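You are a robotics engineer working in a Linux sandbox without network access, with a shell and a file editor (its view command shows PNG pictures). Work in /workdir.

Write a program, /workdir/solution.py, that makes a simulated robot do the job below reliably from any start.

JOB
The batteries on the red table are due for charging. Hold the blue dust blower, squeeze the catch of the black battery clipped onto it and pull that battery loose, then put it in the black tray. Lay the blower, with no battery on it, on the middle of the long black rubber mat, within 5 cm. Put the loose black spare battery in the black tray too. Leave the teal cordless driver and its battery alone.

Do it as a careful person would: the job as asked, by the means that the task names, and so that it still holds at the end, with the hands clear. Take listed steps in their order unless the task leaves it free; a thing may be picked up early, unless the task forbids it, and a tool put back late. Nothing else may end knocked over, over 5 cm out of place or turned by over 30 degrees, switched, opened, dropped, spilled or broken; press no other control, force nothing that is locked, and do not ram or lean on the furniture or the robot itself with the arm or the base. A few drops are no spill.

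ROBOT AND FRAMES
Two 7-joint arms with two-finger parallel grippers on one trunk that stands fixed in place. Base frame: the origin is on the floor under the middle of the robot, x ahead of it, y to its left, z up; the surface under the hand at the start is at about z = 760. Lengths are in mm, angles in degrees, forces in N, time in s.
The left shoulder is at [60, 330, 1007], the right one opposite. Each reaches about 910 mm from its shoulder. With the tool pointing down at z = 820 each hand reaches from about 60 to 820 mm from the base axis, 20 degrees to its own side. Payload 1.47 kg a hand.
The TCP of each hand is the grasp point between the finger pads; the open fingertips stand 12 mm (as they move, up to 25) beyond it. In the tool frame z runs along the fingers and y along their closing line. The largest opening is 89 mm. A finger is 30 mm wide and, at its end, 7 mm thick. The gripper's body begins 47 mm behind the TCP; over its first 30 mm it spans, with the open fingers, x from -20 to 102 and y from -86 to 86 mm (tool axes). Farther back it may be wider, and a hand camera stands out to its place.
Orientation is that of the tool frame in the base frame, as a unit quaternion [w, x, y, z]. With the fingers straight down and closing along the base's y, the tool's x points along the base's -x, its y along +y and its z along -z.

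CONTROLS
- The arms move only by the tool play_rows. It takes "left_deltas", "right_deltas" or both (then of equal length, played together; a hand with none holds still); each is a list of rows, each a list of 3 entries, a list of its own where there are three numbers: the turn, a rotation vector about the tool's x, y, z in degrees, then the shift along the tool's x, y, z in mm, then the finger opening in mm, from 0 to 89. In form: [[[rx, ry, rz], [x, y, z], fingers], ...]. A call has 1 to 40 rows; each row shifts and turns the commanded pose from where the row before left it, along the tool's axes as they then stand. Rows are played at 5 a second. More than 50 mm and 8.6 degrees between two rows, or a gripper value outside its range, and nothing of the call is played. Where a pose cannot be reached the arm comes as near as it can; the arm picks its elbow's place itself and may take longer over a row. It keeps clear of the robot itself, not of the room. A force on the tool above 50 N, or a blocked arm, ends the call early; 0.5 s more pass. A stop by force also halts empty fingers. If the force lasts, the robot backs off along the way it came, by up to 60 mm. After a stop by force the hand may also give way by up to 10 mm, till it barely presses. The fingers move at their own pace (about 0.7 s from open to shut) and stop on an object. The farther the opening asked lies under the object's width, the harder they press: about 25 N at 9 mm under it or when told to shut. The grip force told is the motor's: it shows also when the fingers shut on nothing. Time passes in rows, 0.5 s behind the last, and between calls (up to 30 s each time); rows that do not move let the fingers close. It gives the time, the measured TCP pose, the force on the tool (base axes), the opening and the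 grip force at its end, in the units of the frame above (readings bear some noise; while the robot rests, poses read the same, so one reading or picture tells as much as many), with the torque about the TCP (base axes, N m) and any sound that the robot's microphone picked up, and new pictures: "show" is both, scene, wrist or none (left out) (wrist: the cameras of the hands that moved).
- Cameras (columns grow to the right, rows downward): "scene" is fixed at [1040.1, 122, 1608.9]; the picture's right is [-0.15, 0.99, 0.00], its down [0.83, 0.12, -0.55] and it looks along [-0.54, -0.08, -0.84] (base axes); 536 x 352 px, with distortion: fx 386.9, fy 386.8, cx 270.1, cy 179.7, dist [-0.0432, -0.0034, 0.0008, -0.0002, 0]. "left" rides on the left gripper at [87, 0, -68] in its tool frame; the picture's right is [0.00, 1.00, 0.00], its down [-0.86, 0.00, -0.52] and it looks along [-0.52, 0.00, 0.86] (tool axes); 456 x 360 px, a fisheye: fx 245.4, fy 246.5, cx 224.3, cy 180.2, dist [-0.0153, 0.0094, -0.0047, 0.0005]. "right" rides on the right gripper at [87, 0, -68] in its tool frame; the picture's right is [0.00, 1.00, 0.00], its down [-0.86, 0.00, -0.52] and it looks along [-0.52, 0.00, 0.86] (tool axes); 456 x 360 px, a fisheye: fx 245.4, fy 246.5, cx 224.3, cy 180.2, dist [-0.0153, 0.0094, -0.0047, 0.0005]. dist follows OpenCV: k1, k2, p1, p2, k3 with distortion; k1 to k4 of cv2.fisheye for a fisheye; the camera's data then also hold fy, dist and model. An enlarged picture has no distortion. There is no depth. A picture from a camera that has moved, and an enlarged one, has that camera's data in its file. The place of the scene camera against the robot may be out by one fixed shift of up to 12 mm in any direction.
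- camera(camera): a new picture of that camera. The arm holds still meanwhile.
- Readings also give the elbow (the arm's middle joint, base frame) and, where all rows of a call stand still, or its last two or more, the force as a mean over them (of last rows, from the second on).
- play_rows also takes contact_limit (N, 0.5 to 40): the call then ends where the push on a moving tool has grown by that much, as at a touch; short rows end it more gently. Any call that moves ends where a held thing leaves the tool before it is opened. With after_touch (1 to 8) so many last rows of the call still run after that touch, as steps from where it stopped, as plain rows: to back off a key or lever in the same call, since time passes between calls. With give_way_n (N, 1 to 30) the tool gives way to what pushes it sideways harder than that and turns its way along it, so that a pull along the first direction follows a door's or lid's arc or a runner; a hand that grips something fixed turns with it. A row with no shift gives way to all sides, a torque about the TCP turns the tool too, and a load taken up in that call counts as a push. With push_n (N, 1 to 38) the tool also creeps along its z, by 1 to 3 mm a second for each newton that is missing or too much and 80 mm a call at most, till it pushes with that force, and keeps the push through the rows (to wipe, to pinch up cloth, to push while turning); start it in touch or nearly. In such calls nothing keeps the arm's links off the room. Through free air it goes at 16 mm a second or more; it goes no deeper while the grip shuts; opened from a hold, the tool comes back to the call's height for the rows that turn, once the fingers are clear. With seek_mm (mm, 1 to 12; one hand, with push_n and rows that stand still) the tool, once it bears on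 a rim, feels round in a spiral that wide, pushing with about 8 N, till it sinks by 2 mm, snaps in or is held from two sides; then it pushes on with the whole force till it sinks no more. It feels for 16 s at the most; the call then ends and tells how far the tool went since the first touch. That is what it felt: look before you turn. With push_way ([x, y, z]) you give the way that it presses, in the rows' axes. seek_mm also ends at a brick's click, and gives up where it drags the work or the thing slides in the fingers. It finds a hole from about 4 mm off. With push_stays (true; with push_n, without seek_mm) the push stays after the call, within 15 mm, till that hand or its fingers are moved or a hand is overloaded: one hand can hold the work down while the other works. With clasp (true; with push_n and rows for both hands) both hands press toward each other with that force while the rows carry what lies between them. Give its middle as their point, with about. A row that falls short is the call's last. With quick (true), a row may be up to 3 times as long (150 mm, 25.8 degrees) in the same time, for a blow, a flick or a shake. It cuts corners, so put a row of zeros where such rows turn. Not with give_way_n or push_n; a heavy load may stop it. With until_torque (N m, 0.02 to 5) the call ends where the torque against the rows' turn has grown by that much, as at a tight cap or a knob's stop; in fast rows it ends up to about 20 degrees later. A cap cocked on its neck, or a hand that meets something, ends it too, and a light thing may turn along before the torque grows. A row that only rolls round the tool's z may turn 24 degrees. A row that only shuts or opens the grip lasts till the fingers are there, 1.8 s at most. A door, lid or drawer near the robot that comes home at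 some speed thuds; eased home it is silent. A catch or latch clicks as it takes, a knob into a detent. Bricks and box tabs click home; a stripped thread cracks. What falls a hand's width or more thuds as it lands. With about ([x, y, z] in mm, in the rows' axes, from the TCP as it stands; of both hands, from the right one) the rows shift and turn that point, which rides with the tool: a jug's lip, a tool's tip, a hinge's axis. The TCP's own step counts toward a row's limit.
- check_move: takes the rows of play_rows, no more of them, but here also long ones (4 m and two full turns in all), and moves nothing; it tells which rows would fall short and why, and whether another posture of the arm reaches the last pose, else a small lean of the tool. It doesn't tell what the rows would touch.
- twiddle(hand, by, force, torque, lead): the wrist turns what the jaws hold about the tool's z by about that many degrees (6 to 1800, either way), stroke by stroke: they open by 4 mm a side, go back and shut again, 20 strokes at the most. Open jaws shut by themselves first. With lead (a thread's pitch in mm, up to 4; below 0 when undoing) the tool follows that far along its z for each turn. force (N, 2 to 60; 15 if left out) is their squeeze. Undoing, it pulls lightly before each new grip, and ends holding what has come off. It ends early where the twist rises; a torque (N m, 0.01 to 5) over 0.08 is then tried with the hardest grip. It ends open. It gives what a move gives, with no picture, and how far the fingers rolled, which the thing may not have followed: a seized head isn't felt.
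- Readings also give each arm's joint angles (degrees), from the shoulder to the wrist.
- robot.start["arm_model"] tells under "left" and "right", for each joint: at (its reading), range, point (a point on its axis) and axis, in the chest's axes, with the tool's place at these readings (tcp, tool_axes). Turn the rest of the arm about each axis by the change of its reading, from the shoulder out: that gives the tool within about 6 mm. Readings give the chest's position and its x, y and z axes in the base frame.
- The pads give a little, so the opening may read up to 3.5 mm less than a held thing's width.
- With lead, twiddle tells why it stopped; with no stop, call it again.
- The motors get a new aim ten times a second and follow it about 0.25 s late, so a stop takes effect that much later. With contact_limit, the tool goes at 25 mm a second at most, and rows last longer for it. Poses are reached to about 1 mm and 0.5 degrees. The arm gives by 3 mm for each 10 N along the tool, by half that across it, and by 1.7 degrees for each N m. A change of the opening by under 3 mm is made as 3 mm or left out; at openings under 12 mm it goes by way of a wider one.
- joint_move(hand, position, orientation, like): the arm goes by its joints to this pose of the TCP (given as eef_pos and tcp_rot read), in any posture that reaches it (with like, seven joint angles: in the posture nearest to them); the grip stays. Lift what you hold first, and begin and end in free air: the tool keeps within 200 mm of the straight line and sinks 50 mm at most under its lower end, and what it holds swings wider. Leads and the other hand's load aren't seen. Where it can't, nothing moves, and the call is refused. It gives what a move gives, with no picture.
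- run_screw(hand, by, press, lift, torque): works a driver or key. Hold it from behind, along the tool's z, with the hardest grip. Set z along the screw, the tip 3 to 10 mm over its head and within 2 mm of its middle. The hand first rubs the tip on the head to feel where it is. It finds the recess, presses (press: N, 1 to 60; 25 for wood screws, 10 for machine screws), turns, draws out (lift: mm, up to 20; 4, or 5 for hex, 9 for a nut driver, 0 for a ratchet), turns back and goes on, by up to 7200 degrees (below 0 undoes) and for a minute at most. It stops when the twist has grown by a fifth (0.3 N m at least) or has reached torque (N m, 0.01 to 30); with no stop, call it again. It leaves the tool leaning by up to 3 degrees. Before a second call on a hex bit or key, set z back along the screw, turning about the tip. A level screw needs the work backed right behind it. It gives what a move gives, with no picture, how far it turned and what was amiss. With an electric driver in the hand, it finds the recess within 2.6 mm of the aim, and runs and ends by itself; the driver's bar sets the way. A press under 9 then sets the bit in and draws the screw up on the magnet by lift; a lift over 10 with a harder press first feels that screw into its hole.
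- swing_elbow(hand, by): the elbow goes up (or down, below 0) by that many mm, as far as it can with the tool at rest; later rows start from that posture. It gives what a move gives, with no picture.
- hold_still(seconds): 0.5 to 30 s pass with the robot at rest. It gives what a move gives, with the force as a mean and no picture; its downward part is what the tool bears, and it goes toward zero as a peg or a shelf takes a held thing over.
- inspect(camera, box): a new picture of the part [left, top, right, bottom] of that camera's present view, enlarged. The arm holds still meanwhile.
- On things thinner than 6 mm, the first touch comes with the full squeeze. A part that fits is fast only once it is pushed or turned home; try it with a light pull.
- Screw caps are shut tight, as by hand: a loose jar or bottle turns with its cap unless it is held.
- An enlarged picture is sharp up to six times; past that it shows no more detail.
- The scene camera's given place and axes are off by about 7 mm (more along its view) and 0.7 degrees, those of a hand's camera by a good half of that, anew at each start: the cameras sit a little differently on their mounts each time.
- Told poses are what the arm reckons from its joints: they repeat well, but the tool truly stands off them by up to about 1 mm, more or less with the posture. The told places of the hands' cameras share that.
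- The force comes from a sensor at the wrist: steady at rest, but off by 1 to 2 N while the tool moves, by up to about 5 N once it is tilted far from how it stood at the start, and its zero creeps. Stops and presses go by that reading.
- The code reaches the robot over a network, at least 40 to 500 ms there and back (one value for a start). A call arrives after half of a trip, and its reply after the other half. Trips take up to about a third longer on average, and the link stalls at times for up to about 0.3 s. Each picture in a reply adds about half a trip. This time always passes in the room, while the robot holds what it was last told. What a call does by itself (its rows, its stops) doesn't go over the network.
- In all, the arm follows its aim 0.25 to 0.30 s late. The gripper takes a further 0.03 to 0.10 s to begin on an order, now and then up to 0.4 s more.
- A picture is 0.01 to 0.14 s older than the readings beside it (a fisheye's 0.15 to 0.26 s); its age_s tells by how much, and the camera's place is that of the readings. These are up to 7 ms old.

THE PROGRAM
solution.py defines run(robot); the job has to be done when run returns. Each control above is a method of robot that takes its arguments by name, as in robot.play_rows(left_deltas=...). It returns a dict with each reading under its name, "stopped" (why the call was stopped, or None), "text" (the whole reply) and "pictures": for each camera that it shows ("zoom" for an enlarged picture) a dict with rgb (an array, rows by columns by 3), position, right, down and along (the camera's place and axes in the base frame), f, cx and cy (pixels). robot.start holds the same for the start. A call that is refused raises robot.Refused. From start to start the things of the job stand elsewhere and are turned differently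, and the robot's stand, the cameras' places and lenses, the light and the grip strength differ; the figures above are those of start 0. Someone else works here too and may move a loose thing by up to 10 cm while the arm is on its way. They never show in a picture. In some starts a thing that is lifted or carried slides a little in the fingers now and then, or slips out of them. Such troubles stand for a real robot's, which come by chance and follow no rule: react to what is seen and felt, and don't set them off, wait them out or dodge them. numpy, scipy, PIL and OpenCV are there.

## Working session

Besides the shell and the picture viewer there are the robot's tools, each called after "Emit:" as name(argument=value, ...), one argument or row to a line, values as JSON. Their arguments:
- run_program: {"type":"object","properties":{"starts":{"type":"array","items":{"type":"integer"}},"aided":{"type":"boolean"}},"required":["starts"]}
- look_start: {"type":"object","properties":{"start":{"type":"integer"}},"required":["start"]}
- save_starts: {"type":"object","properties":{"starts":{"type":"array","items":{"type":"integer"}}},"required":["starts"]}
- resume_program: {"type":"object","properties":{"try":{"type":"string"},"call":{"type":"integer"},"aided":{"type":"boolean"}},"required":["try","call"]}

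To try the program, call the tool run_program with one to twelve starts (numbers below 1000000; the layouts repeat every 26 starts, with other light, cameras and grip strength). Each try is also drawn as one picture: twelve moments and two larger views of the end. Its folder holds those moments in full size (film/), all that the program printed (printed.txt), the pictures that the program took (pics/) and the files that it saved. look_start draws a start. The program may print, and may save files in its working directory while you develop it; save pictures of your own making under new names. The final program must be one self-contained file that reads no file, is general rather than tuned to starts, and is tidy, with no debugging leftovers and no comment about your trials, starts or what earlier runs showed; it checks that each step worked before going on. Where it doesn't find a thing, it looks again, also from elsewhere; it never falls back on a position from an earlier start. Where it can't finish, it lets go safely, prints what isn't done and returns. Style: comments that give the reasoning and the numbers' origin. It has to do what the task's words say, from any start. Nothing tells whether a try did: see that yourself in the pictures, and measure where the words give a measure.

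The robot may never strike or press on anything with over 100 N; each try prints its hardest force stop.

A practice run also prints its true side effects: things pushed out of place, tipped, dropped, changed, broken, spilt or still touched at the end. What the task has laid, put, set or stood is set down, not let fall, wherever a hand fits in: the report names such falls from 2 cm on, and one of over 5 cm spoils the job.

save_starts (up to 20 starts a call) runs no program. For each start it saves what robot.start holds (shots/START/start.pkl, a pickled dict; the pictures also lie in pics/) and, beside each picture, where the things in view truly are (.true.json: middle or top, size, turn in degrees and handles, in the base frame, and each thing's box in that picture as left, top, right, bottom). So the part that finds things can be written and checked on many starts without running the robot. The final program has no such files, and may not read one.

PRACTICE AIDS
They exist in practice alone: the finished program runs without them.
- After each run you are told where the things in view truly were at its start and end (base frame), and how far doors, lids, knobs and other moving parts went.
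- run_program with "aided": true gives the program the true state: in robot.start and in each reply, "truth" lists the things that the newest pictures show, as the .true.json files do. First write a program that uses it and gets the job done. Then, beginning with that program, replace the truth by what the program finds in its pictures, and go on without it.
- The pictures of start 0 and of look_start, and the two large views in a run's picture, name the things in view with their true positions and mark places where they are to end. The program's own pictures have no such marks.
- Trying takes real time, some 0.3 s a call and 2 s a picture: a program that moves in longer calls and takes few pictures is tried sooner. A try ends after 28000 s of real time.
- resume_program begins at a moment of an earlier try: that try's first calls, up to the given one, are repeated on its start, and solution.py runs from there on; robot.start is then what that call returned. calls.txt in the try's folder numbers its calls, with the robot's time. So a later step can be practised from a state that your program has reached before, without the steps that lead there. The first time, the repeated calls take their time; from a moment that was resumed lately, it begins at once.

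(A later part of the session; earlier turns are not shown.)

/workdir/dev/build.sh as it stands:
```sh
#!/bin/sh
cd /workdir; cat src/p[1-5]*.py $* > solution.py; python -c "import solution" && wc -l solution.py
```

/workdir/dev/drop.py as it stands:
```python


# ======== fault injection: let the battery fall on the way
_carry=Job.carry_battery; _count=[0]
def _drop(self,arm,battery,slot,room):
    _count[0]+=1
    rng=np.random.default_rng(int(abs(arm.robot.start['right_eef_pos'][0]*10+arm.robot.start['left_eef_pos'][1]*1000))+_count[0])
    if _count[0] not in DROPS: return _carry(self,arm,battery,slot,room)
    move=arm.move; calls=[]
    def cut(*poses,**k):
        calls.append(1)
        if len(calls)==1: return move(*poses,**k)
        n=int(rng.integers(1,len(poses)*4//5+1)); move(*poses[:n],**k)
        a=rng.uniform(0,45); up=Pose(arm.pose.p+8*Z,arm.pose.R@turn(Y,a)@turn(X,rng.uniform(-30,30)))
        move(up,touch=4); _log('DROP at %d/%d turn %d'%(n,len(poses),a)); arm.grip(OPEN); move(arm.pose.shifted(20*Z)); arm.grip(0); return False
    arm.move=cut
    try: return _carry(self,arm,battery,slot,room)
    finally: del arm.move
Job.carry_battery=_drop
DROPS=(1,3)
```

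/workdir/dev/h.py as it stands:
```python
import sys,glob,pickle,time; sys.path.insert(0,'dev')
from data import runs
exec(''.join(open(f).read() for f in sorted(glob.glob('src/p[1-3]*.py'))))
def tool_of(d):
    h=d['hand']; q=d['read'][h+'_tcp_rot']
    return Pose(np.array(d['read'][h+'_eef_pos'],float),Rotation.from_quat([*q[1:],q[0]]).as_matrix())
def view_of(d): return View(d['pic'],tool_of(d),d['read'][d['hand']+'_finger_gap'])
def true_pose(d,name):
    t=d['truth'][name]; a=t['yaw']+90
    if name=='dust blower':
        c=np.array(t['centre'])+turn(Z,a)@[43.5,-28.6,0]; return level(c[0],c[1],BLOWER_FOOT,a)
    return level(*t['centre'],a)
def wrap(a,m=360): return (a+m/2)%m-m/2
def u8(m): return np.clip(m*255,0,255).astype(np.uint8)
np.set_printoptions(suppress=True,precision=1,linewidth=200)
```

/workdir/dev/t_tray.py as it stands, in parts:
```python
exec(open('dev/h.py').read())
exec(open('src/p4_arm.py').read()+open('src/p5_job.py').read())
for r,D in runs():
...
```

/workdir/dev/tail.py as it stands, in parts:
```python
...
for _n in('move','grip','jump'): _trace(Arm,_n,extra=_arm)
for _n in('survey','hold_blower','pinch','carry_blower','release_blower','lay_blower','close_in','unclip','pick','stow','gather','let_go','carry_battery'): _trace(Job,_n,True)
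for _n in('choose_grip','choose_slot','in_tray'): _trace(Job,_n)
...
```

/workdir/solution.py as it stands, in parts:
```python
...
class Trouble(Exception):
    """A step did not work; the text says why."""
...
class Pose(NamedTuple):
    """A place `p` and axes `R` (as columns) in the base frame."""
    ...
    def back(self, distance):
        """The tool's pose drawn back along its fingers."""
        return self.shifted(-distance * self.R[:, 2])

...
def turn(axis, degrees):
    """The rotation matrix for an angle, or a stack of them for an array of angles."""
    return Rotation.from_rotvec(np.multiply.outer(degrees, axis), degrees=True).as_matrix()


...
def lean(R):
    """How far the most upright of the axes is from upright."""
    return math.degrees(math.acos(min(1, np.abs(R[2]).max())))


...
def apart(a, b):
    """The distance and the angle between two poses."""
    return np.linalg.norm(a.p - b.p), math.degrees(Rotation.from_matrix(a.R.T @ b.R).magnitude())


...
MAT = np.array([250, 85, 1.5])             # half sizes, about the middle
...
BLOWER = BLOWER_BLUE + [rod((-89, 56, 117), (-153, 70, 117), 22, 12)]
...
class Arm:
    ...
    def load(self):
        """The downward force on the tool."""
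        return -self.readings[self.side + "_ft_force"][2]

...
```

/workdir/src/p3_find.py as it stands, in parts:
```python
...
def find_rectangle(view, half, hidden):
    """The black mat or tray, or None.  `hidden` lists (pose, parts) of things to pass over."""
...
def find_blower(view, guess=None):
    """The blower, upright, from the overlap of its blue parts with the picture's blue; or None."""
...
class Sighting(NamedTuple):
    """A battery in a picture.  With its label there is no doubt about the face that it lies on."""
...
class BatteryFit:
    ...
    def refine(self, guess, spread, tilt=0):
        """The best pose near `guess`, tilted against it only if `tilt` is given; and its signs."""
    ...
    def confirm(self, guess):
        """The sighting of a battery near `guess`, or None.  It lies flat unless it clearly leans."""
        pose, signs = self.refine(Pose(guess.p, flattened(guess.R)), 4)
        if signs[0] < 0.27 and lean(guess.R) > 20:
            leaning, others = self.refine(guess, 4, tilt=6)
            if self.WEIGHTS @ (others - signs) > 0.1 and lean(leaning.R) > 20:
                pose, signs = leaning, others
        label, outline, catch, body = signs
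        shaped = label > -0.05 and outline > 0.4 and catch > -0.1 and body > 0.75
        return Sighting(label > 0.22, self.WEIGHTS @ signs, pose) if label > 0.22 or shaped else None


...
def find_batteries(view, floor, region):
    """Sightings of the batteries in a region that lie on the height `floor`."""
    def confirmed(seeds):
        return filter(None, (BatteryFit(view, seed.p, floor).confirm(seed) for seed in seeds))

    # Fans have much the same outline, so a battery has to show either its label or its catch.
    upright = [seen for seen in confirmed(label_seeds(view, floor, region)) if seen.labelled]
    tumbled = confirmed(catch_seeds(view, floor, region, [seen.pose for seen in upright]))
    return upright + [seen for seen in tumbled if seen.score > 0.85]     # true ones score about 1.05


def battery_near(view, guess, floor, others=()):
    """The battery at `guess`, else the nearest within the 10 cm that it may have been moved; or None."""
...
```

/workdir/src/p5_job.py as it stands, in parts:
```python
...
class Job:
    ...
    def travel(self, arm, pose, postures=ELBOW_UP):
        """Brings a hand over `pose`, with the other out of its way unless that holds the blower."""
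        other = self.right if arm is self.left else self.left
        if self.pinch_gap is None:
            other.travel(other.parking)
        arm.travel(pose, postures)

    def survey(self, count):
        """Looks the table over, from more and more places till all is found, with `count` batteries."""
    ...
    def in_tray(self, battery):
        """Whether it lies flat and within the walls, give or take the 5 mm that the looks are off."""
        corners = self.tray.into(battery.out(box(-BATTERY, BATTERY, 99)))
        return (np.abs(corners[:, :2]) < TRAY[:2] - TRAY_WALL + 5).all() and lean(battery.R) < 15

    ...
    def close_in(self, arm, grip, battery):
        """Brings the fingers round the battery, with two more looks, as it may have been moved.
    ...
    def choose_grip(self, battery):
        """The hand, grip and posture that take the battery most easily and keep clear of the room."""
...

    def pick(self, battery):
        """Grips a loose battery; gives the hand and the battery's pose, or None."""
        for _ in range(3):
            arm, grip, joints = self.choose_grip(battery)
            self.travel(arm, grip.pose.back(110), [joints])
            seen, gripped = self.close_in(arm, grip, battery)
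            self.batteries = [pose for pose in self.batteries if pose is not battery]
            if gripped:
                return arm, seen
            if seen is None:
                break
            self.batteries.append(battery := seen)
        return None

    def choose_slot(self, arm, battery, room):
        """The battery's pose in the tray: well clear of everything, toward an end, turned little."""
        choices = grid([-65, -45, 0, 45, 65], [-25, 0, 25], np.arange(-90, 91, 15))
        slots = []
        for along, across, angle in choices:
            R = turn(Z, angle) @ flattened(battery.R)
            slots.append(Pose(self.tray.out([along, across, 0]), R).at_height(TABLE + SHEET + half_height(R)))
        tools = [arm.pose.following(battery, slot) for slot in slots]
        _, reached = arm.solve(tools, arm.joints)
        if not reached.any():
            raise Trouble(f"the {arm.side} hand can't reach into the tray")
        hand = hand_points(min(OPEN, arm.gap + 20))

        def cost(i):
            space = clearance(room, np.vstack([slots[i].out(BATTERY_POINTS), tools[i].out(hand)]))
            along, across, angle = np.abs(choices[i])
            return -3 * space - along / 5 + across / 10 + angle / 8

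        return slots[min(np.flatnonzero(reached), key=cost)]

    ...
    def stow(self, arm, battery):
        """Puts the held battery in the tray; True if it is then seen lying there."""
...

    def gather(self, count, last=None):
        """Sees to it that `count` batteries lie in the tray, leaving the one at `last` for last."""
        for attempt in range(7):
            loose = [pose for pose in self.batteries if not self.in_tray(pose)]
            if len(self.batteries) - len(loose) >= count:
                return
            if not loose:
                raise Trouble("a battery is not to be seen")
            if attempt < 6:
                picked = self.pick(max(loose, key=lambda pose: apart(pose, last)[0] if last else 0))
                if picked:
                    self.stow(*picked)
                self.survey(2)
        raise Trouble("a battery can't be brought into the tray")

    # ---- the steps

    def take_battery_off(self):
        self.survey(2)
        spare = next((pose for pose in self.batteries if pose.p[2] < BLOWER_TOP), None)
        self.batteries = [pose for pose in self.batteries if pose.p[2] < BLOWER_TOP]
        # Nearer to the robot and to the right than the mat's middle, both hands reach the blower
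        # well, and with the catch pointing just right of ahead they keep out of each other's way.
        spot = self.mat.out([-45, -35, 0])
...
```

Emit:
run_program(
  starts=[8,9,11,16],
  aided=true,
)

```text
start 8: the program ran to its end; ended at 67 s after 28 calls; force stops 0; side effects: blower is still touched; picture: runs/022_start8/film.png
truly, at the start (base frame, mm): dust blower middle [700.0, 164.0, 836.0], turned -98.0 degrees; blower battery pack middle [750.0, 121.0, 926.0], turned -98.0 degrees; ticket tray top [470.0, -220.0, 763.0], turned -90.0 degrees; rubber bench mat middle [585.0, 115.0, 761.0], turned -86.0 degrees; spare battery pack middle [475.0, -36.0, 777.0], turned -60.0 degrees; ticket tray middle [470.0, -220.0, 777.0], turned -90.0 degrees; spare battery pack release catch middle [507.0, -18.0, 778.0], turned to -0.0 degrees (shut 0.0, open 14.0)
truly, at the end (base frame, mm): dust blower middle [507.0, 114.0, 836.0], turned -105.0 degrees; blower battery pack middle [552.0, 66.0, 927.0], turned -105.0 degrees; ticket tray top [470.0, -220.0, 763.0], turned -90.0 degrees; rubber bench mat middle [585.0, 115.0, 761.0], turned -86.0 degrees; spare battery pack middle [475.0, -36.0, 777.0], turned -60.0 degrees; blower battery pack release catch middle [587.0, 56.0, 928.0], turned to -0.0 degrees (shut 0.0, open 14.0); dust blower trigger middle [562.0, 148.0, 836.0], slid to -0.0 (shut 0.0, open 5.0); spare battery pack release catch middle [507.0, -18.0, 778.0], turned to -0.0 degrees (shut 0.0, open 14.0); ticket tray middle [470.0, -220.0, 777.0], turned -90.0 degrees; projection lens middle [820.0, -5.0, 802.0], turned -90.0 degrees; lamp blower middle [773.0, -204.0, 777.0], turned -50.0 degrees; transformer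 middle [850.0, -120.0, 773.0], turned -60.0 degrees; ring choke middle [870.0, -60.0, 766.0], turned -90.0 degrees; axial fan middle [720.0, -301.0, 771.0], turned -70.0 degrees
truly, parts that move: spare battery pack release catch turns from 0 (shut) to 14 (open) degrees: -0 at the start, -0 to -0 on the way, -0 at the end; blower battery pack release catch turns from 0 (shut) to 14 (open) degrees: -0 at the start, -0 to -0 on the way, -0 at the end; dust blower trigger slides from 0 (shut) to 5 (open) mm: -0 at the start, -0 to -0 on the way, -0 at the end
floor, others)
                                                      ~~~~~~~~~~~~^^^^^^^^^^^^^^^^^^^^^^^^^^^^^^^^^^^^
  File "solution.py", line 1205, in w
    try: r=fn(*a,**k)
           ~~^^^^^^^^
  File "solution.py", line 545, in battery_near
    seen = BatteryFit(view, guess.p, floor).confirm(guess, expected=True)
TypeError: BatteryFit.confirm() got an unexpected keyword argument 'expected'

start 9: the program ran to its end; ended at 69 s after 28 calls; force stops 0; side effects: blower is still touched; picture: runs/022_start9/film.png
truly, at the start (base frame, mm): dust blower middle [650.0, 214.0, 836.0], turned -98.0 degrees; blower battery pack middle [700.0, 171.0, 926.0], turned -98.0 degrees; ticket tray top [420.0, -170.0, 763.0], turned -90.0 degrees; rubber bench mat middle [535.0, 165.0, 761.0], turned -86.0 degrees; spare battery pack middle [540.0, -15.0, 777.0], turned 119.0 degrees; ticket tray middle [420.0, -170.0, 777.0], turned -90.0 degrees; spare battery pack release catch middle [508.0, -33.0, 778.0], turned to -0.0 degrees (shut 0.0, open 14.0); blower battery pack release catch middle [737.0, 166.0, 927.0], turned to -0.0 degrees (shut 0.0, open 14.0)
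truly, at the end (base frame, mm): dust blower middle [460.0, 165.0, 836.0], turned -104.0 degrees; blower battery pack middle [505.0, 118.0, 927.0], turned -104.0 degrees; ticket tray top [420.0, -170.0, 763.0], turned -90.0 degrees; rubber bench mat middle [535.0, 165.0, 761.0], turned -86.0 degrees; spare battery pack middle [540.0, -15.0, 777.0], turned 119.0 degrees; blower battery pack release catch middle [541.0, 109.0, 928.0], turned to -0.0 degrees (shut 0.0, open 14.0); spare battery pack release catch middle [508.0, -33.0, 778.0], turned to -0.0 degrees (shut 0.0, open 14.0); ticket tray middle [420.0, -170.0, 777.0], turned -90.0 degrees; projection lens middle [770.0, 45.0, 802.0], turned -90.0 degrees; lamp blower middle [723.0, -154.0, 777.0], turned -50.0 degrees; transformer middle [800.0, -70.0, 773.0], turned -60.0 degrees; ring choke middle [820.0, -10.0, 766.0], turned -90.0 degrees; axial fan middle [670.0, -251.0, 771.0], turned -70.0 degrees
truly, parts that move: spare battery pack release catch turns from 0 (shut) to 14 (open) degrees: -0 at the start, -0 to -0 on the way, -0 at the end; blower battery pack release catch turns from 0 (shut) to 14 (open) degrees: -0 at the start, -0 to -0 on the way, -0 at the end; dust blower trigger slides from 0 (shut) to 5 (open) mm: -0 at the start, -0 to -0 on the way, -0 at the end
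floor, others)
                                                      ~~~~~~~~~~~~^^^^^^^^^^^^^^^^^^^^^^^^^^^^^^^^^^^^
  File "solution.py", line 1205, in w
    try: r=fn(*a,**k)
           ~~^^^^^^^^
  File "solution.py", line 545, in battery_near
    seen = BatteryFit(view, guess.p, floor).confirm(guess, expected=True)
TypeError: BatteryFit.confirm() got an unexpected keyword argument 'expected'

start 11: the program ran to its end; ended at 82 s after 29 calls; force stops 0; side effects: blower is still touched; picture: runs/022_start11/film.png
truly, at the start (base frame, mm): dust blower middle [700.0, 214.0, 836.0], turned -98.0 degrees; blower battery pack middle [750.0, 171.0, 926.0], turned -98.0 degrees; ticket tray top [470.0, -170.0, 763.0], turned -90.0 degrees; rubber bench mat middle [585.0, 165.0, 761.0], turned -86.0 degrees; spare battery pack middle [565.0, -8.0, 777.0], turned -1.0 degrees; ticket tray middle [470.0, -170.0, 777.0], turned -90.0 degrees; spare battery pack release catch middle [566.0, 29.0, 778.0], turned to -0.0 degrees (shut 0.0, open 14.0); blower battery pack release catch middle [787.0, 166.0, 927.0], turned to -0.0 degrees (shut 0.0, open 14.0); dust blower trigger middle [750.0, 254.0, 836.0], slid to -0.0 (shut 0.0, open 5.0); axial fan middle [510.0, -370.0, 771.0], turned -75.0 degrees
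truly, at the end (base frame, mm): dust blower middle [507.0, 164.0, 836.0], turned -103.0 degrees; blower battery pack middle [553.0, 117.0, 927.0], turned -103.0 degrees; ticket tray top [470.0, -170.0, 763.0], turned -90.0 degrees; rubber bench mat middle [585.0, 165.0, 761.0], turned -86.0 degrees; spare battery pack middle [565.0, -8.0, 777.0], turned -1.0 degrees; blower battery pack release catch middle [589.0, 108.0, 928.0], turned to -0.0 degrees (shut 0.0, open 14.0); dust blower trigger middle [561.0, 200.0, 836.0], slid to -0.0 (shut 0.0, open 5.0); spare battery pack release catch middle [566.0, 29.0, 778.0], turned to -0.0 degrees (shut 0.0, open 14.0); ticket tray middle [470.0, -170.0, 777.0], turned -90.0 degrees; projection lens middle [820.0, 45.0, 802.0], turned -90.0 degrees; lamp blower middle [773.0, -154.0, 777.0], turned -50.0 degrees; transformer middle [850.0, -70.0, 773.0], turned -60.0 degrees; ring choke middle [870.0, -10.0, 766.0], turned -90.0 degrees; axial fan middle [720.0, -251.0, 771.0], turned -70.0 degrees
truly, parts that move: spare battery pack release catch turns from 0 (shut) to 14 (open) degrees: -0 at the start, -0 to -0 on the way, -0 at the end; blower battery pack release catch turns from 0 (shut) to 14 (open) degrees: -0 at the start, -0 to -0 on the way, -0 at the end; dust blower trigger slides from 0 (shut) to 5 (open) mm: -0 at the start, -0 to -0 on the way, -0 at the end
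floor, others)
                                                      ~~~~~~~~~~~~^^^^^^^^^^^^^^^^^^^^^^^^^^^^^^^^^^^^
  File "solution.py", line 1205, in w
    try: r=fn(*a,**k)
           ~~^^^^^^^^
  File "solution.py", line 545, in battery_near
    seen = BatteryFit(view, guess.p, floor).confirm(guess, expected=True)
TypeError: BatteryFit.confirm() got an unexpected keyword argument 'expected'

start 16: the program ran to its end; ended at 69 s after 30 calls; force stops 0; side effects: blower is still touched; picture: runs/022_start16/film.png
truly, at the start (base frame, mm): dust blower middle [700.0, 164.0, 836.0], turned -98.0 degrees; blower battery pack middle [750.0, 121.0, 926.0], turned -98.0 degrees; ticket tray top [470.0, -220.0, 763.0], turned -90.0 degrees; rubber bench mat middle [585.0, 115.0, 761.0], turned -86.0 degrees; spare battery pack middle [610.0, -70.0, 777.0], turned 4.0 degrees; ticket tray middle [470.0, -220.0, 777.0], turned -90.0 degrees; spare battery pack release catch middle [607.0, -33.0, 778.0], turned to -0.0 degrees (shut 0.0, open 14.0); axial fan middle [510.0, -420.0, 771.0], turned -75.0 degrees; dust blower trigger middle [750.0, 204.0, 836.0], slid to -0.0 (shut 0.0, open 5.0); blower battery pack release catch middle [787.0, 116.0, 927.0], turned to -0.0 degrees (shut 0.0, open 14.0); axial fan middle [720.0, -300.0, 771.0], turned -70.0 degrees; lamp blower middle [773.0, -204.0, 777.0], turned -50.0 degrees
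truly, at the end (base frame, mm): dust blower middle [509.0, 115.0, 836.0], turned -102.0 degrees; blower battery pack middle [557.0, 69.0, 926.0], turned -102.0 degrees; ticket tray top [470.0, -220.0, 763.0], turned -90.0 degrees; rubber bench mat middle [585.0, 115.0, 761.0], turned -86.0 degrees; spare battery pack middle [610.0, -70.0, 777.0], turned 4.0 degrees; blower battery pack release catch middle [592.0, 61.0, 928.0], turned to -0.0 degrees (shut 0.0, open 14.0); dust blower trigger middle [562.0, 151.0, 836.0], slid to -0.0 (shut 0.0, open 5.0); spare battery pack release catch middle [607.0, -33.0, 778.0], turned to -0.0 degrees (shut 0.0, open 14.0); ticket tray middle [470.0, -220.0, 777.0], turned -90.0 degrees; projection lens middle [820.0, -5.0, 802.0], turned -90.0 degrees; lamp blower middle [773.0, -204.0, 777.0], turned -50.0 degrees; transformer middle [850.0, -120.0, 773.0], turned -60.0 degrees; ring choke middle [870.0, -60.0, 766.0], turned -90.0 degrees; axial fan middle [720.0, -300.0, 771.0], turned -70.0 degrees
truly, parts that move: spare battery pack release catch turns from 0 (shut) to 14 (open) degrees: -0 at the start, -0 to -0 on the way, -0 at the end; dust blower trigger slides from 0 (shut) to 5 (open) mm: -0 at the start, -0 to -0 on the way, -0 at the end; blower battery pack release catch turns from 0 (shut) to 14 (open) degrees: -0 at the start, -0 to -0 on the way, -0 at the end
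floor, others)
                                                      ~~~~~~~~~~~~^^^^^^^^^^^^^^^^^^^^^^^^^^^^^^^^^^^^
  File "solution.py", line 1205, in w
    try: r=fn(*a,**k)
           ~~^^^^^^^^
  File "solution.py", line 545, in battery_near
    seen = BatteryFit(view, guess.p, floor).confirm(guess, expected=True)
TypeError: BatteryFit.confirm() got an unexpected keyword argument 'expected'
```

```bash
cd /workdir; python - <<'E'
def sub(f,a,b):
    s=open(f).read(); assert s.count(a)==1,(f,a,s.count(a)); open(f,'w').write(s.replace(a,b))
F='src/p3_find.py'; J='src/p5_job.py'
sub(F,".confirm(guess, expected=True)",".confirm(guess)")
sub(F,"""        if signs[0] < 0.27 and lean(guess.R) > 20:
            leaning, others = self.refine(guess, 4, tilt=6)
            if self.WEIGHTS @ (others - signs) > 0.1 and lean(leaning.R) > 20:
                pose, signs = leaning, others
""","""        score = self.WEIGHTS @ signs
        if signs[0] < 0.27 and lean(guess.R) > 20:
            # Two more freedoms always fit a little better, so a leaning pose has to win by 0.15.
            leaning, others = self.refine(guess, 4, tilt=6)
            if self.WEIGHTS @ others - 0.15 > score and lean(leaning.R) > 20:
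                pose, signs, score = leaning, others, self.WEIGHTS @ others - 0.15
""")
sub(F,"Sighting(label > 0.22, self.WEIGHTS @ signs, pose)","Sighting(label > 0.22, score, pose)")
sub(F,"if seen.score > 0.85]     # true ones score about 1.05","if seen.score > 0.8]      # true ones score about 1")
s=open(J).read()
a=s.index('    def pick(self'); b=s.index('    def choose_slot')
s=s[:a]+s[b:]
a=s.index('    def gather(self'); b=s.index('    # ---- the steps')
s=s[:a]+'''    def gather(self, count, last=None):
        """Sees to it that `count` batteries lie in the tray, leaving the one at `last` for last."""
        for attempt in itertools.count():
            loose = [pose for pose in self.batteries if not self.in_tray(pose)]
            if len(self.batteries) - len(loose) >= count:
                return
            if not loose or attempt == 12:
                raise Trouble("a battery can't be brought into the tray" if loose else "a battery is not to be seen")
            battery = max(loose, key=lambda pose: apart(pose, last or self.tray)[0])
            arm, grip, joints = self.choose_grip(battery)
            self.travel(arm, grip.pose.back(110), [joints])
            seen, gripped = self.close_in(arm, grip, battery)
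            self.batteries = [pose for pose in self.batteries if pose is not battery]
            if gripped:
                self.stow(arm, seen)
            if gripped or seen is None:
                self.survey(2)
            else:
                self.batteries.append(seen)

'''+s[b:]
open(J,'w').write(s)
sub('dev/tail.py',"'unclip','pick','stow'","'unclip','stow'")
E
cat > dev/smoke.py <<'E'
exec(open('dev/h.py').read())
D=pickle.load(open('runs/021_start9/data.pkl','rb'))
v=view_of(D[0]); b=find_blower(v); m=find_rectangle(v,MAT,[(b,BLOWER)]); assert b and m
v=view_of(D[12]); t=Pose(np.array([454,-35,787.5]),turn(Z,3)@turn(X,-90)); print(battery_near(v,t,761.5).p, battery_near(view_of(D[13]),t,761.5).p)
E
python dev/smoke.py; dev/build.sh dev/tail.py dev/drop.py; python -m pyflakes solution.py 2>&1 | head
```

```text
[455.9 -41.5 787.5] [454.3 -44.  787.5]
1252 solution.py
python3.13: No module named pyflakes
```

Emit:
run_program(
  starts=[8,9,11,16],
  aided=true,
)

```text
start 8: the program ran to its end; ended at 493 s after 191 calls; force stops 0; side effects: ticket tray was pushed out of place; picture: runs/023_start8/film.png
truly, at the start (base frame, mm): dust blower middle [700.0, 164.0, 836.0], turned -98.0 degrees; blower battery pack middle [750.0, 121.0, 926.0], turned -98.0 degrees; ticket tray top [470.0, -220.0, 763.0], turned -90.0 degrees; rubber bench mat middle [585.0, 115.0, 761.0], turned -86.0 degrees; spare battery pack middle [475.0, -36.0, 777.0], turned -60.0 degrees; ticket tray middle [470.0, -220.0, 777.0], turned -90.0 degrees; spare battery pack release catch middle [507.0, -18.0, 778.0], turned to -0.0 degrees (shut 0.0, open 14.0)
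truly, at the end (base frame, mm): dust blower middle [509.0, 114.0, 836.0], turned -106.0 degrees; blower battery pack middle [478.0, -152.0, 786.0], turned 178.0 degrees; ticket tray top [455.0, -279.0, 763.0], turned -90.0 degrees; rubber bench mat middle [585.0, 115.0, 761.0], turned -86.0 degrees; spare battery pack middle [474.0, -35.0, 777.0], turned -60.0 degrees; axial fan middle [510.0, -420.0, 771.0], turned -75.0 degrees; ticket tray middle [455.0, -279.0, 777.0], turned -90.0 degrees; dust blower trigger middle [563.0, 148.0, 836.0], slid to -0.0 (shut 0.0, open 5.0); loose lamp door middle [450.0, -553.0, 770.0], turned -94.0 degrees; blower battery pack release catch middle [515.0, -152.0, 786.0], turned to -0.0 degrees (shut 0.0, open 14.0)
truly, parts that move: spare battery pack release catch turns from 0 (shut) to 14 (open) degrees: -0 at the start, -0 to -0 on the way, -0 at the end; blower battery pack release catch turns from 0 (shut) to 14 (open) degrees: -0 at the start, -0 to 14 on the way, -0 at the end; dust blower trigger slides from 0 (shut) to 5 (open) mm: -0 at the start, -0 to -0 on the way, -0 at the end
Stopped, as a battery can't be brought into the tray.  Not done: the blower's battery pulled off and put in the tray; the blower laid on the middle of the mat; the spare battery put in the tray; a last check that the blower still lies in place.

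start 9: the program ran to its end; ended at 370 s after 141 calls; force stops 0; side effects: none; picture: runs/023_start9/film.png
truly, at the start (base frame, mm): dust blower middle [650.0, 214.0, 836.0], turned -98.0 degrees; blower battery pack middle [700.0, 171.0, 926.0], turned -98.0 degrees; ticket tray top [420.0, -170.0, 763.0], turned -90.0 degrees; rubber bench mat middle [535.0, 165.0, 761.0], turned -86.0 degrees; spare battery pack middle [540.0, -15.0, 777.0], turned 119.0 degrees; ticket tray middle [420.0, -170.0, 777.0], turned -90.0 degrees; spare battery pack release catch middle [508.0, -33.0, 778.0], turned to -0.0 degrees (shut 0.0, open 14.0); blower battery pack release catch middle [737.0, 166.0, 927.0], turned to -0.0 degrees (shut 0.0, open 14.0)
truly, at the end (base frame, mm): dust blower middle [516.0, 183.0, 836.0], turned -102.0 degrees; blower battery pack middle [356.0, -171.0, 789.0], turned 86.0 degrees; ticket tray top [420.0, -170.0, 763.0], turned -90.0 degrees; rubber bench mat middle [535.0, 165.0, 761.0], turned -86.0 degrees; spare battery pack middle [498.0, -126.0, 780.0], turned 100.0 degrees; dust blower trigger middle [568.0, 220.0, 836.0], slid to -0.0 (shut 0.0, open 5.0); axial fan middle [460.0, -370.0, 771.0], turned -75.0 degrees; loose lamp door middle [400.0, -503.0, 770.0], turned -94.0 degrees; blower battery pack release catch middle [393.0, -170.0, 789.0], turned to -0.0 degrees (shut 0.0, open 14.0); main board middle [600.0, -440.0, 767.0], turned -10.0 degrees; ticket tray middle [420.0, -170.0, 777.0], turned -90.0 degrees; white lamp carton middle [400.0, -630.0, 788.0], turned -94.0 degrees; spare battery pack release catch middle [462.0, -132.0, 781.0], turned to -0.0 degrees (shut 0.0, open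 14.0)
truly, parts that move: spare battery pack release catch turns from 0 (shut) to 14 (open) degrees: -0 at the start, -0 to -0 on the way, -0 at the end; blower battery pack release catch turns from 0 (shut) to 14 (open) degrees: -0 at the start, -0 to 14 on the way, -0 at the end; dust blower trigger slides from 0 (shut) to 5 (open) mm: -0 at the start, -0 to -0 on the way, -0 at the end

start 11: the program ran to its end; ended at 496 s after 161 calls; force stops 0; side effects: none; picture: runs/023_start11/film.png
truly, at the start (base frame, mm): dust blower middle [700.0, 214.0, 836.0], turned -98.0 degrees; blower battery pack middle [750.0, 171.0, 926.0], turned -98.0 degrees; ticket tray top [470.0, -170.0, 763.0], turned -90.0 degrees; rubber bench mat middle [585.0, 165.0, 761.0], turned -86.0 degrees; spare battery pack middle [565.0, -8.0, 777.0], turned -1.0 degrees; ticket tray middle [470.0, -170.0, 777.0], turned -90.0 degrees; spare battery pack release catch middle [566.0, 29.0, 778.0], turned to -0.0 degrees (shut 0.0, open 14.0); blower battery pack release catch middle [787.0, 166.0, 927.0], turned to -0.0 degrees (shut 0.0, open 14.0); dust blower trigger middle [750.0, 254.0, 836.0], slid to -0.0 (shut 0.0, open 5.0); axial fan middle [510.0, -370.0, 771.0], turned -75.0 degrees
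truly, at the end (base frame, mm): dust blower middle [564.0, 182.0, 836.0], turned -103.0 degrees; blower battery pack middle [400.0, -172.0, 780.0], turned 92.0 degrees; ticket tray top [470.0, -175.0, 763.0], turned -92.0 degrees; rubber bench mat middle [585.0, 164.0, 761.0], turned -86.0 degrees; spare battery pack middle [510.0, -198.0, 780.0], turned 13.0 degrees; axial fan middle [510.0, -370.0, 771.0], turned -75.0 degrees; dust blower trigger middle [617.0, 217.0, 836.0], slid to -0.0 (shut 0.0, open 5.0); loose lamp door middle [450.0, -503.0, 770.0], turned -94.0 degrees; blower battery pack release catch middle [437.0, -170.0, 779.0], turned to -0.0 degrees (shut 0.0, open 14.0); spare battery pack release catch middle [502.0, -163.0, 781.0], turned to -0.0 degrees (shut 0.0, open 14.0); ticket tray middle [470.0, -175.0, 777.0], turned -92.0 degrees; white lamp carton middle [450.0, -630.0, 788.0], turned -94.0 degrees; main board middle [650.0, -440.0, 767.0], turned -10.0 degrees
truly, parts that move: spare battery pack release catch turns from 0 (shut) to 14 (open) degrees: -0 at the start, -0 to -0 on the way, -0 at the end; blower battery pack release catch turns from 0 (shut) to 14 (open) degrees: -0 at the start, -0 to 14 on the way, -0 at the end; dust blower trigger slides from 0 (shut) to 5 (open) mm: -0 at the start, -0 to -0 on the way, -0 at the end

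start 16: the program ran to its end; ended at 420 s after 163 calls; force stops 0; side effects: none; picture: runs/023_start16/film.png
truly, at the start (base frame, mm): dust blower middle [700.0, 164.0, 836.0], turned -98.0 degrees; blower battery pack middle [750.0, 121.0, 926.0], turned -98.0 degrees; ticket tray top [470.0, -220.0, 763.0], turned -90.0 degrees; rubber bench mat middle [585.0, 115.0, 761.0], turned -86.0 degrees; spare battery pack middle [610.0, -70.0, 777.0], turned 4.0 degrees; ticket tray middle [470.0, -220.0, 777.0], turned -90.0 degrees; spare battery pack release catch middle [607.0, -33.0, 778.0], turned to -0.0 degrees (shut 0.0, open 14.0); axial fan middle [510.0, -420.0, 771.0], turned -75.0 degrees; dust blower trigger middle [750.0, 204.0, 836.0], slid to -0.0 (shut 0.0, open 5.0); blower battery pack release catch middle [787.0, 116.0, 927.0], turned to -0.0 degrees (shut 0.0, open 14.0); axial fan middle [720.0, -300.0, 771.0], turned -70.0 degrees; lamp blower middle [773.0, -204.0, 777.0], turned -50.0 degrees
truly, at the end (base frame, mm): dust blower middle [570.0, 133.0, 836.0], turned -103.0 degrees; blower battery pack middle [424.0, -219.0, 780.0], turned -98.0 degrees; ticket tray top [469.0, -221.0, 763.0], turned -90.0 degrees; rubber bench mat middle [585.0, 116.0, 761.0], turned -86.0 degrees; spare battery pack middle [535.0, -220.0, 789.0], turned -158.0 degrees; axial fan middle [510.0, -420.0, 771.0], turned -75.0 degrees; blower battery pack release catch middle [461.0, -224.0, 781.0], turned to -0.0 degrees (shut 0.0, open 14.0); ticket tray middle [469.0, -221.0, 777.0], turned -90.0 degrees; loose lamp door middle [450.0, -553.0, 770.0], turned -94.0 degrees; spare battery pack release catch middle [534.0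, -183.0, 789.0], turned to -0.0 degrees (shut 0.0, open 14.0); dust blower trigger middle [623.0, 168.0, 836.0], slid to -0.0 (shut 0.0, open 5.0)
truly, parts that move: spare battery pack release catch turns from 0 (shut) to 14 (open) degrees: -0 at the start, -0 to -0 on the way, -0 at the end; dust blower trigger slides from 0 (shut) to 5 (open) mm: -0 at the start, -0 to -0 on the way, -0 at the end; blower battery pack release catch turns from 0 (shut) to 14 (open) degrees: -0 at the start, -0 to 13.4 on the way, -0 at the end
```

```bash
cd /workdir; ls; ls runs | tail -30; wc -l src/*.py; cat dev/build.sh; cat dev/dl.sh
```

```text
dev
pics
runs
shots
solution.py
src
start0
019_start12
019_start13
019_start15
019_start19
019_start20
019_start22
019_start25
019_start3
019_start4
019_start5
020_start0
020_start1
020_start2
020_start6
020_start7
020_start8
021_start0
021_start10
021_start11
021_start7
021_start8
021_start9
022_start11
022_start16
022_start8
022_start9
023_start11
023_start16
023_start8
023_start9
  211 src/p1_shapes.py
   99 src/p2_view.py
  259 src/p3_find.py
  167 src/p4_arm.py
  438 src/p5_job.py
 1174 total
#!/bin/sh
cd /workdir; cat src/p[1-5]*.py $* > solution.py; python -c "import solution" && wc -l solution.py
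#!/bin/sh
# compact story of a run
grep -v "mount_error\|find_clutter\|jump(\|find_batteries(909\|find_blower\|find_rect\|grip(\|> \|LOOK\|in_tray\|STOP stopped in row.*as much" $1/log.txt | grep "TRUTH.*\(battery\|tray\)\|DROP\|choose_grip\|close_in =\|stow =\|STOP\|Trace\|Error\|REFUSED" | sed -E 's/^ +//; s/TRUTH (.)[a-z ]*\[([-0-9]+).0, ([-0-9]+).0, ([0-9]+).0\] h([-0-9]+).0 tilt([0-9]+)/\1(\2,\3,\4 h\5 t\6)/; s/ cpu.*//; s/\.[0-9] / /g; s/close_in = /ci/' | tr '\n' ' '; echo
```

```bash
cd /workdir; cat src/p1_shapes.py src/p2_view.py
```

```text
"""Unclip the dust blower's battery, put it and the spare in the tray, lay the blower mid-mat.

The left hand pinches the blower by its round fan housing; the right hand squeezes the battery end
to end, which presses the catch, and pulls it up.  Everything is found with the two hand cameras by
fitting its known shape to the pictures.  Lengths are in mm, angles in degrees, forces in N.
"""
import functools
import itertools
import math
from typing import NamedTuple

import cv2
import numpy as np
from scipy.ndimage import maximum_filter1d
from scipy.spatial import cKDTree
from scipy.spatial.transform import Rotation

X, Y, Z = np.eye(3)


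class Trouble(Exception):
    """A step did not work; the text says why."""


# ---------------------------------------------------------------------------------- geometry

class Pose(NamedTuple):
    """A place `p` and axes `R` (as columns) in the base frame."""
    p: np.ndarray
    R: np.ndarray

    def out(self, points):
        """Points given in this frame, in the base frame."""
        return np.asarray(points, float) @ self.R.T + self.p

    def into(self, points):
        """Points given in the base frame, in this frame."""
        return (np.asarray(points, float) - self.p) @ self.R

    def shifted(self, by):
        return Pose(self.p + by, self.R)

    def back(self, distance):
        """The tool's pose drawn back along its fingers."""
        return self.shifted(-distance * self.R[:, 2])

    def at_height(self, z):
        return self.shifted((z - self.p[2]) * Z)

    def following(self, old, new):
        """Where this pose goes if it rides on a thing that moves from `old` to `new`."""
        return Pose(new.out(old.into(self.p)), new.R @ old.R.T @ self.R)

    @property
    def heading(self):
        return math.degrees(math.atan2(self.R[1, 0], self.R[0, 0]))


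def unit(v):
    return v / np.linalg.norm(v)


def turn(axis, degrees):
    """The rotation matrix for an angle, or a stack of them for an array of angles."""
    return Rotation.from_rotvec(np.multiply.outer(degrees, axis), degrees=True).as_matrix()


def axes(z, x):
    """Axes with this z, and with their x as near to `x` as can be."""
    z = unit(z)
    x = unit(x - z * (x @ z))
    return np.column_stack([x, np.cross(z, x), z])


def flattened(R):
    """The axes, turned by the least that sets one of them upright."""
    k = np.abs(R[2]).argmax()
    return Rotation.align_vectors(Z * np.sign(R[2, k]), R[:, k])[0].as_matrix() @ R


def lean(R):
    """How far the most upright of the axes is from upright."""
    return math.degrees(math.acos(min(1, np.abs(R[2]).max())))


def level(x, y, z, heading):
    return Pose(np.array([x, y, z], float), turn(Z, heading))


def apart(a, b):
    """The distance and the angle between two poses."""
    return np.linalg.norm(a.p - b.p), math.degrees(Rotation.from_matrix(a.R.T @ b.R).magnitude())


def ramp(value, zero, one):
    return np.clip((value - zero) / (one - zero), 0, 1)


def grid(*ticks):
    return np.stack(np.meshgrid(*ticks, indexing="ij"), -1).reshape(-1, len(ticks))


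def box(low, high, step=8):
    """Points on the surface of a box."""
    points = grid(*[np.linspace(a, b, math.ceil((b - a) / step) + 1) for a, b in zip(low, high)])
    return points[(np.isclose(points, low) | np.isclose(points, high)).any(1)]


def rod(a, b, radius, step=8):
    """Points on the surface of a cylinder from `a` to `b`."""
    a, b = np.array(a, float), np.array(b, float)
    length = np.linalg.norm(b - a)
    points = box((-radius, -radius, 0), (radius, radius, length), step)
    across = points[:, :2]
    across *= (np.abs(across).max(1) / np.linalg.norm(across, axis=1).clip(1e-6))[:, None]
    return Pose(a, axes(b - a, X + Y + Z)).out(points)


def best_fit(score, start, spread, rounds=10, count=60):
    """Cross-entropy search near `start`.  `score` rates rows of parameters; gives (best, score)."""
    draw = np.random.default_rng(0)
    best = mean = np.array(start, float)
    shape = np.diag(np.square(spread, dtype=float))
    for _ in range(rounds):
        rows = np.vstack([best, draw.multivariate_normal(mean, shape, count)])
        scores = score(rows)
        elite = rows[np.argsort(-scores)[:count // 6]]
        shape = 0.25 * shape + 0.75 * (elite - mean).T @ (elite - mean) / len(elite)
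        best, mean = elite[0], elite.mean(0)
    return best, scores.max()


# ------------------------------------------------------------------------------------ shapes
# Sizes are measured on the things themselves.  Each has its x along its length and its z up.

TABLE = 760.0
SHEET = 3.0                                # the thickness of the mat and of the tray's floor
MAT = np.array([250, 85, 1.5])             # half sizes, about the middle
TRAY = np.array([130, 95, 17.5])
TRAY_WALL = 5.0
RIM = TABLE + 2 * TRAY[2]
BATTERY = np.array([34, 26, 17.0])         # the catch stands 5 mm out of its +x end
CATCH = 5.0

# The blower stands on its motor, with the flat fan housing on top and the battery on that.  Its
# origin is on the mat under the housing's centre; x is where the battery's catch points.
BLOWER_FOOT = TABLE + SHEET
HOUSING_RADIUS, HOUSING_THICKNESS, HOUSING_MIDDLE = 64.0, 48.0, 122.0
BLOWER_BLUE = [rod((0, 0, 98), (0, 0, 146), HOUSING_RADIUS - 1, 12),
               rod((0, 0, 77), (0, 0, 98), 42, 20),                  # neck
               box((-35, -35, 2), (35, 35, 77), 20),                 # motor, less its rounded edges
               rod((0, 35, 57), (0, 117, 57), 14, 10),               # handle, with the trigger
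               rod((-13, 40, 117), (-89, 56, 117), 23, 12)]          # root of the nozzle
BLOWER = BLOWER_BLUE + [rod((-89, 56, 117), (-153, 70, 117), 22, 12)]
BLOWER_MIDDLE = np.array([-43.5, 28.6, 0])     # of its outline, nozzle and handle included
SEAT = np.array([12, -7, 163.0])               # the middle of the battery while it is clipped on


def half_height(turns):
    """How far a battery's middle is over its lowest corner, for one or many sets of its axes."""
    return np.abs(turns[..., 2, :]) @ BATTERY


def fingertip(gap):
    """How far the fingertips stand beyond the TCP: their links swing them out as they shut."""
    return float(np.interp(gap, [0, 52, 73, 89], [25, 22.3, 17.6, 12]))


def jaw_parts(gap):
    """The gripper's fingers and body as boxes in the tool frame."""
    h, tip = gap / 2, fingertip(gap)
    finger = [box((-15, h, -20), (15, h + 8, tip), 5),
              box((-12, h, -35), (12, h + 16, -20)),                 # knuckle
              box((-10, h, -48), (10, h + 32, -35)),                 # links
              box((-10, h, -75), (10, h + 44, -48))]
    return finger + [part * [1, -1, 1] for part in finger] + [box((-25, -50, -145), (25, 50, -42), 12)]


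def hand_points(gap):
    return np.vstack(jaw_parts(gap) + [box((25, -22, -92), (108, 22, -52), 10),        # camera
                                       box((-57, -18, -115), (-25, 18, -77), 12),      # connector
                                       box((-45, -45, -250), (45, 45, -145), 18)])     # wrist


def tray_walls():
    """Points on the tray's walls, in its frame."""
    return np.vstack([points[(np.abs(points[:, :2]) > half[:2] - 0.1).any(1)]
                      for half in (TRAY, TRAY - [TRAY_WALL, TRAY_WALL, 0])
                      for points in [box(-half, half, 5)]])


def draw_label():
    """The print on a battery's top, "12 V" over "2 Ah": 4.15 px a mm, +x up, +y to the left."""
    label = np.zeros((240, 240), np.float32)
    letters = [("1", 14, (78, 53), (50, 29)), ("2", 14, (78, 94), (50, 35)), ("V", 14, (78, 145), (50, 45)),
               ("2", 9, (138, 79), (35, 24)), ("A", 9, (138, 111), (35, 30)), ("h", 9, (137, 142), (36, 22))]
    for letter, stroke, (top, left), (height, width) in letters:
        ink = np.zeros((120, 120), np.uint8)
        cv2.putText(ink, letter, (15, 90), cv2.FONT_HERSHEY_SIMPLEX, 3, 255, stroke)
        x, y, w, h = cv2.boundingRect(ink)
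        label[top:top + height, left:left + width] = cv2.resize(ink[y:y + h, x:x + w], (width, height))
    return label / 255


LABEL = draw_label()


def label_ink(points, blur):
    """How white a battery's top is at points in its frame, when blurred by so many mm."""
    rows, columns = np.int32([122, 120] - 4.15 * points[:, :2]).clip(0, 239).T
    return cv2.GaussianBlur(LABEL, (0, 0), 4.15 * blur)[rows, columns]


# ---------------------------------------------------------------------------------- pictures

class View:
    """A hand camera's picture without its fisheye distortion, and maps of its colours (0 to 1)."""

    FOCAL, WIDTH, HEIGHT = 245.0, 720, 520         # keeps the middle's scale and nearly all the field

    def __init__(self, picture, tool, gap):
        self.tool, self.gap = tool, gap
        self.told = Pose(np.array(picture["position"], float),
                         np.column_stack([picture[key] for key in ("right", "down", "along")]))
        self.eye = self.told
        self.centre = np.array([self.WIDTH, self.HEIGHT]) / 2
        lens = [[picture["f"], 0, picture["cx"]], [0, picture["fy"], picture["cy"]], [0, 0, 1]]
        flat = [[self.FOCAL, 0, self.centre[0]], [0, self.FOCAL, self.centre[1]], [0, 0, 1]]
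        source = cv2.fisheye.initUndistortRectifyMap(
            np.array(lens), np.array(picture["dist"], float), np.eye(3), np.array(flat),
            (self.WIDTH, self.HEIGHT), cv2.CV_32FC1)
        rgb = cv2.GaussianBlur(picture["rgb"].astype(np.float32), (0, 0), 0.6)      # against grain
        rgb = cv2.remap(rgb, *source, cv2.INTER_LINEAR, borderValue=(-1, -1, -1))
        self.inside = rgb.min(2) >= 0

        # Ratios of colours hardly depend on the light, once the cast that all grey things share
        # is taken off.  Redness is then within 0.06 of zero on black things, 0.35 on the table
        # (0.1 in its sheen), and under -0.3 on the blower and the catches.  Blue exceeds green by
        # 0.7 of that on the blower, but only by 0.3 on a catch.
        log = np.log(rgb.clip(0) + 8)
        self.light = log.mean(2)
        log -= self.light[..., None]
        log -= np.median(log[self.inside & (np.ptp(log, axis=2) < 0.25)], axis=0)
        redness = log[..., 0] - log[..., 1:].mean(2)
        hue = (log[..., 2] - log[..., 1]) / (-redness).clip(0.1)
        bright = ramp(self.light, math.log(110), math.log(150))
        self.blue = ramp(redness, -0.15, -0.3) * ramp(hue, 0.4, 0.55)
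        self.cyan = ramp(redness, -0.2, -0.5) * ramp(hue, 0.55, 0.35) * ramp(hue, -0.1, 0.1)
        self.colour = np.abs(redness)
        self.black = ramp(self.colour, 0.18, 0.07) * (1 - bright)
        self.table = np.maximum(ramp(redness, 0.03, 0.12), bright * ramp(redness, -0.15, -0.08))
        self.correct(np.zeros(3))

    def correct(self, offset):
        """Moves the camera by its mount's error (tool axes) and marks what the hand leaves free."""
        self.eye = self.told.shifted(self.tool.R @ offset)
        hand = cv2.dilate(self.cover(self.tool, jaw_parts(self.gap)), np.ones((5, 5)))
        self.free = (self.inside & (hand == 0)).astype(np.float32)

    def pixels(self, points):
        seen = self.eye.into(points)
        return self.centre + self.FOCAL * seen[..., :2] / seen[..., 2:].clip(1e-3)

    def ray(self, pixel):
        return unit(self.eye.R @ np.append(pixel - self.centre, self.FOCAL))

    def sample(self, points, *maps):
        """The maps' values where the points show; zero off the picture."""
        where = self.pixels(points).clip(-9, 9999).astype(np.float32)
        values = [cv2.remap(m, where, None, cv2.INTER_LINEAR) for m in maps]
        return values if len(maps) > 1 else values[0]

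    def cover(self, pose, parts):
        """The mask of a thing that is made of convex parts."""
        mask = np.zeros((self.HEIGHT, self.WIDTH), np.uint8)
        for part in parts:
            points = pose.out(part)
            points = points[self.eye.into(points)[:, 2] > 10]
            if len(points):
                corners = cv2.convexHull(np.int32(self.pixels(points) * 8))
                cv2.fillConvexPoly(mask, corners, 1, shift=3)
        return mask

    def from_above(self, region, z, step, *maps):
        """The maps on a level plane, rows along x and columns along y; and each cell's place."""
        xs, ys = (np.arange(low, high, step) for low, high in region.T)
        places = grid(xs, ys, [z]).reshape(len(xs), len(ys), 3)
        return self.sample(places, *maps), places


def mount_error(views):
    """How far a hand's camera sits from its told place, from how its open fingers show in it."""
    # The fingers stay put in the pictures while the room behind them changes, so the mean of
    # several pictures has them dark on a brighter ground.
    view = views[-1]
    light = np.mean([v.light for v in views], 0)
    h, tip = view.gap / 2, fingertip(view.gap)
    edges = [((15, h + 7, -18), (15, h + 7, tip - 3), Y), ((15, h + 2, tip), (15, h + 5, tip), Z),
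             ((12, h, tip), (-12, h, tip), unit(Z - Y)), ((-15, h, tip - 3), (-15, h, -14), -Y)]
    lines = [(np.linspace(a, b, 12) * side, way * side)
             for a, b, way in edges for side in ([1, 1, 1], [1, -1, 1])]
    inner, outer = (np.vstack([line + s * way for line, way in lines]) for s in (-0.8, 0.8))

    def score(offsets):
        shift = (view.eye.p - view.told.p) @ view.tool.R - offsets[:, None]
        step = (view.sample(view.tool.out(outer + shift), light)
                - view.sample(view.tool.out(inner + shift), light))
        return np.tanh(2 * step).mean(1)

    return best_fit(score, np.zeros(3), [4, 4, 4], rounds=12, count=300)[0]
```

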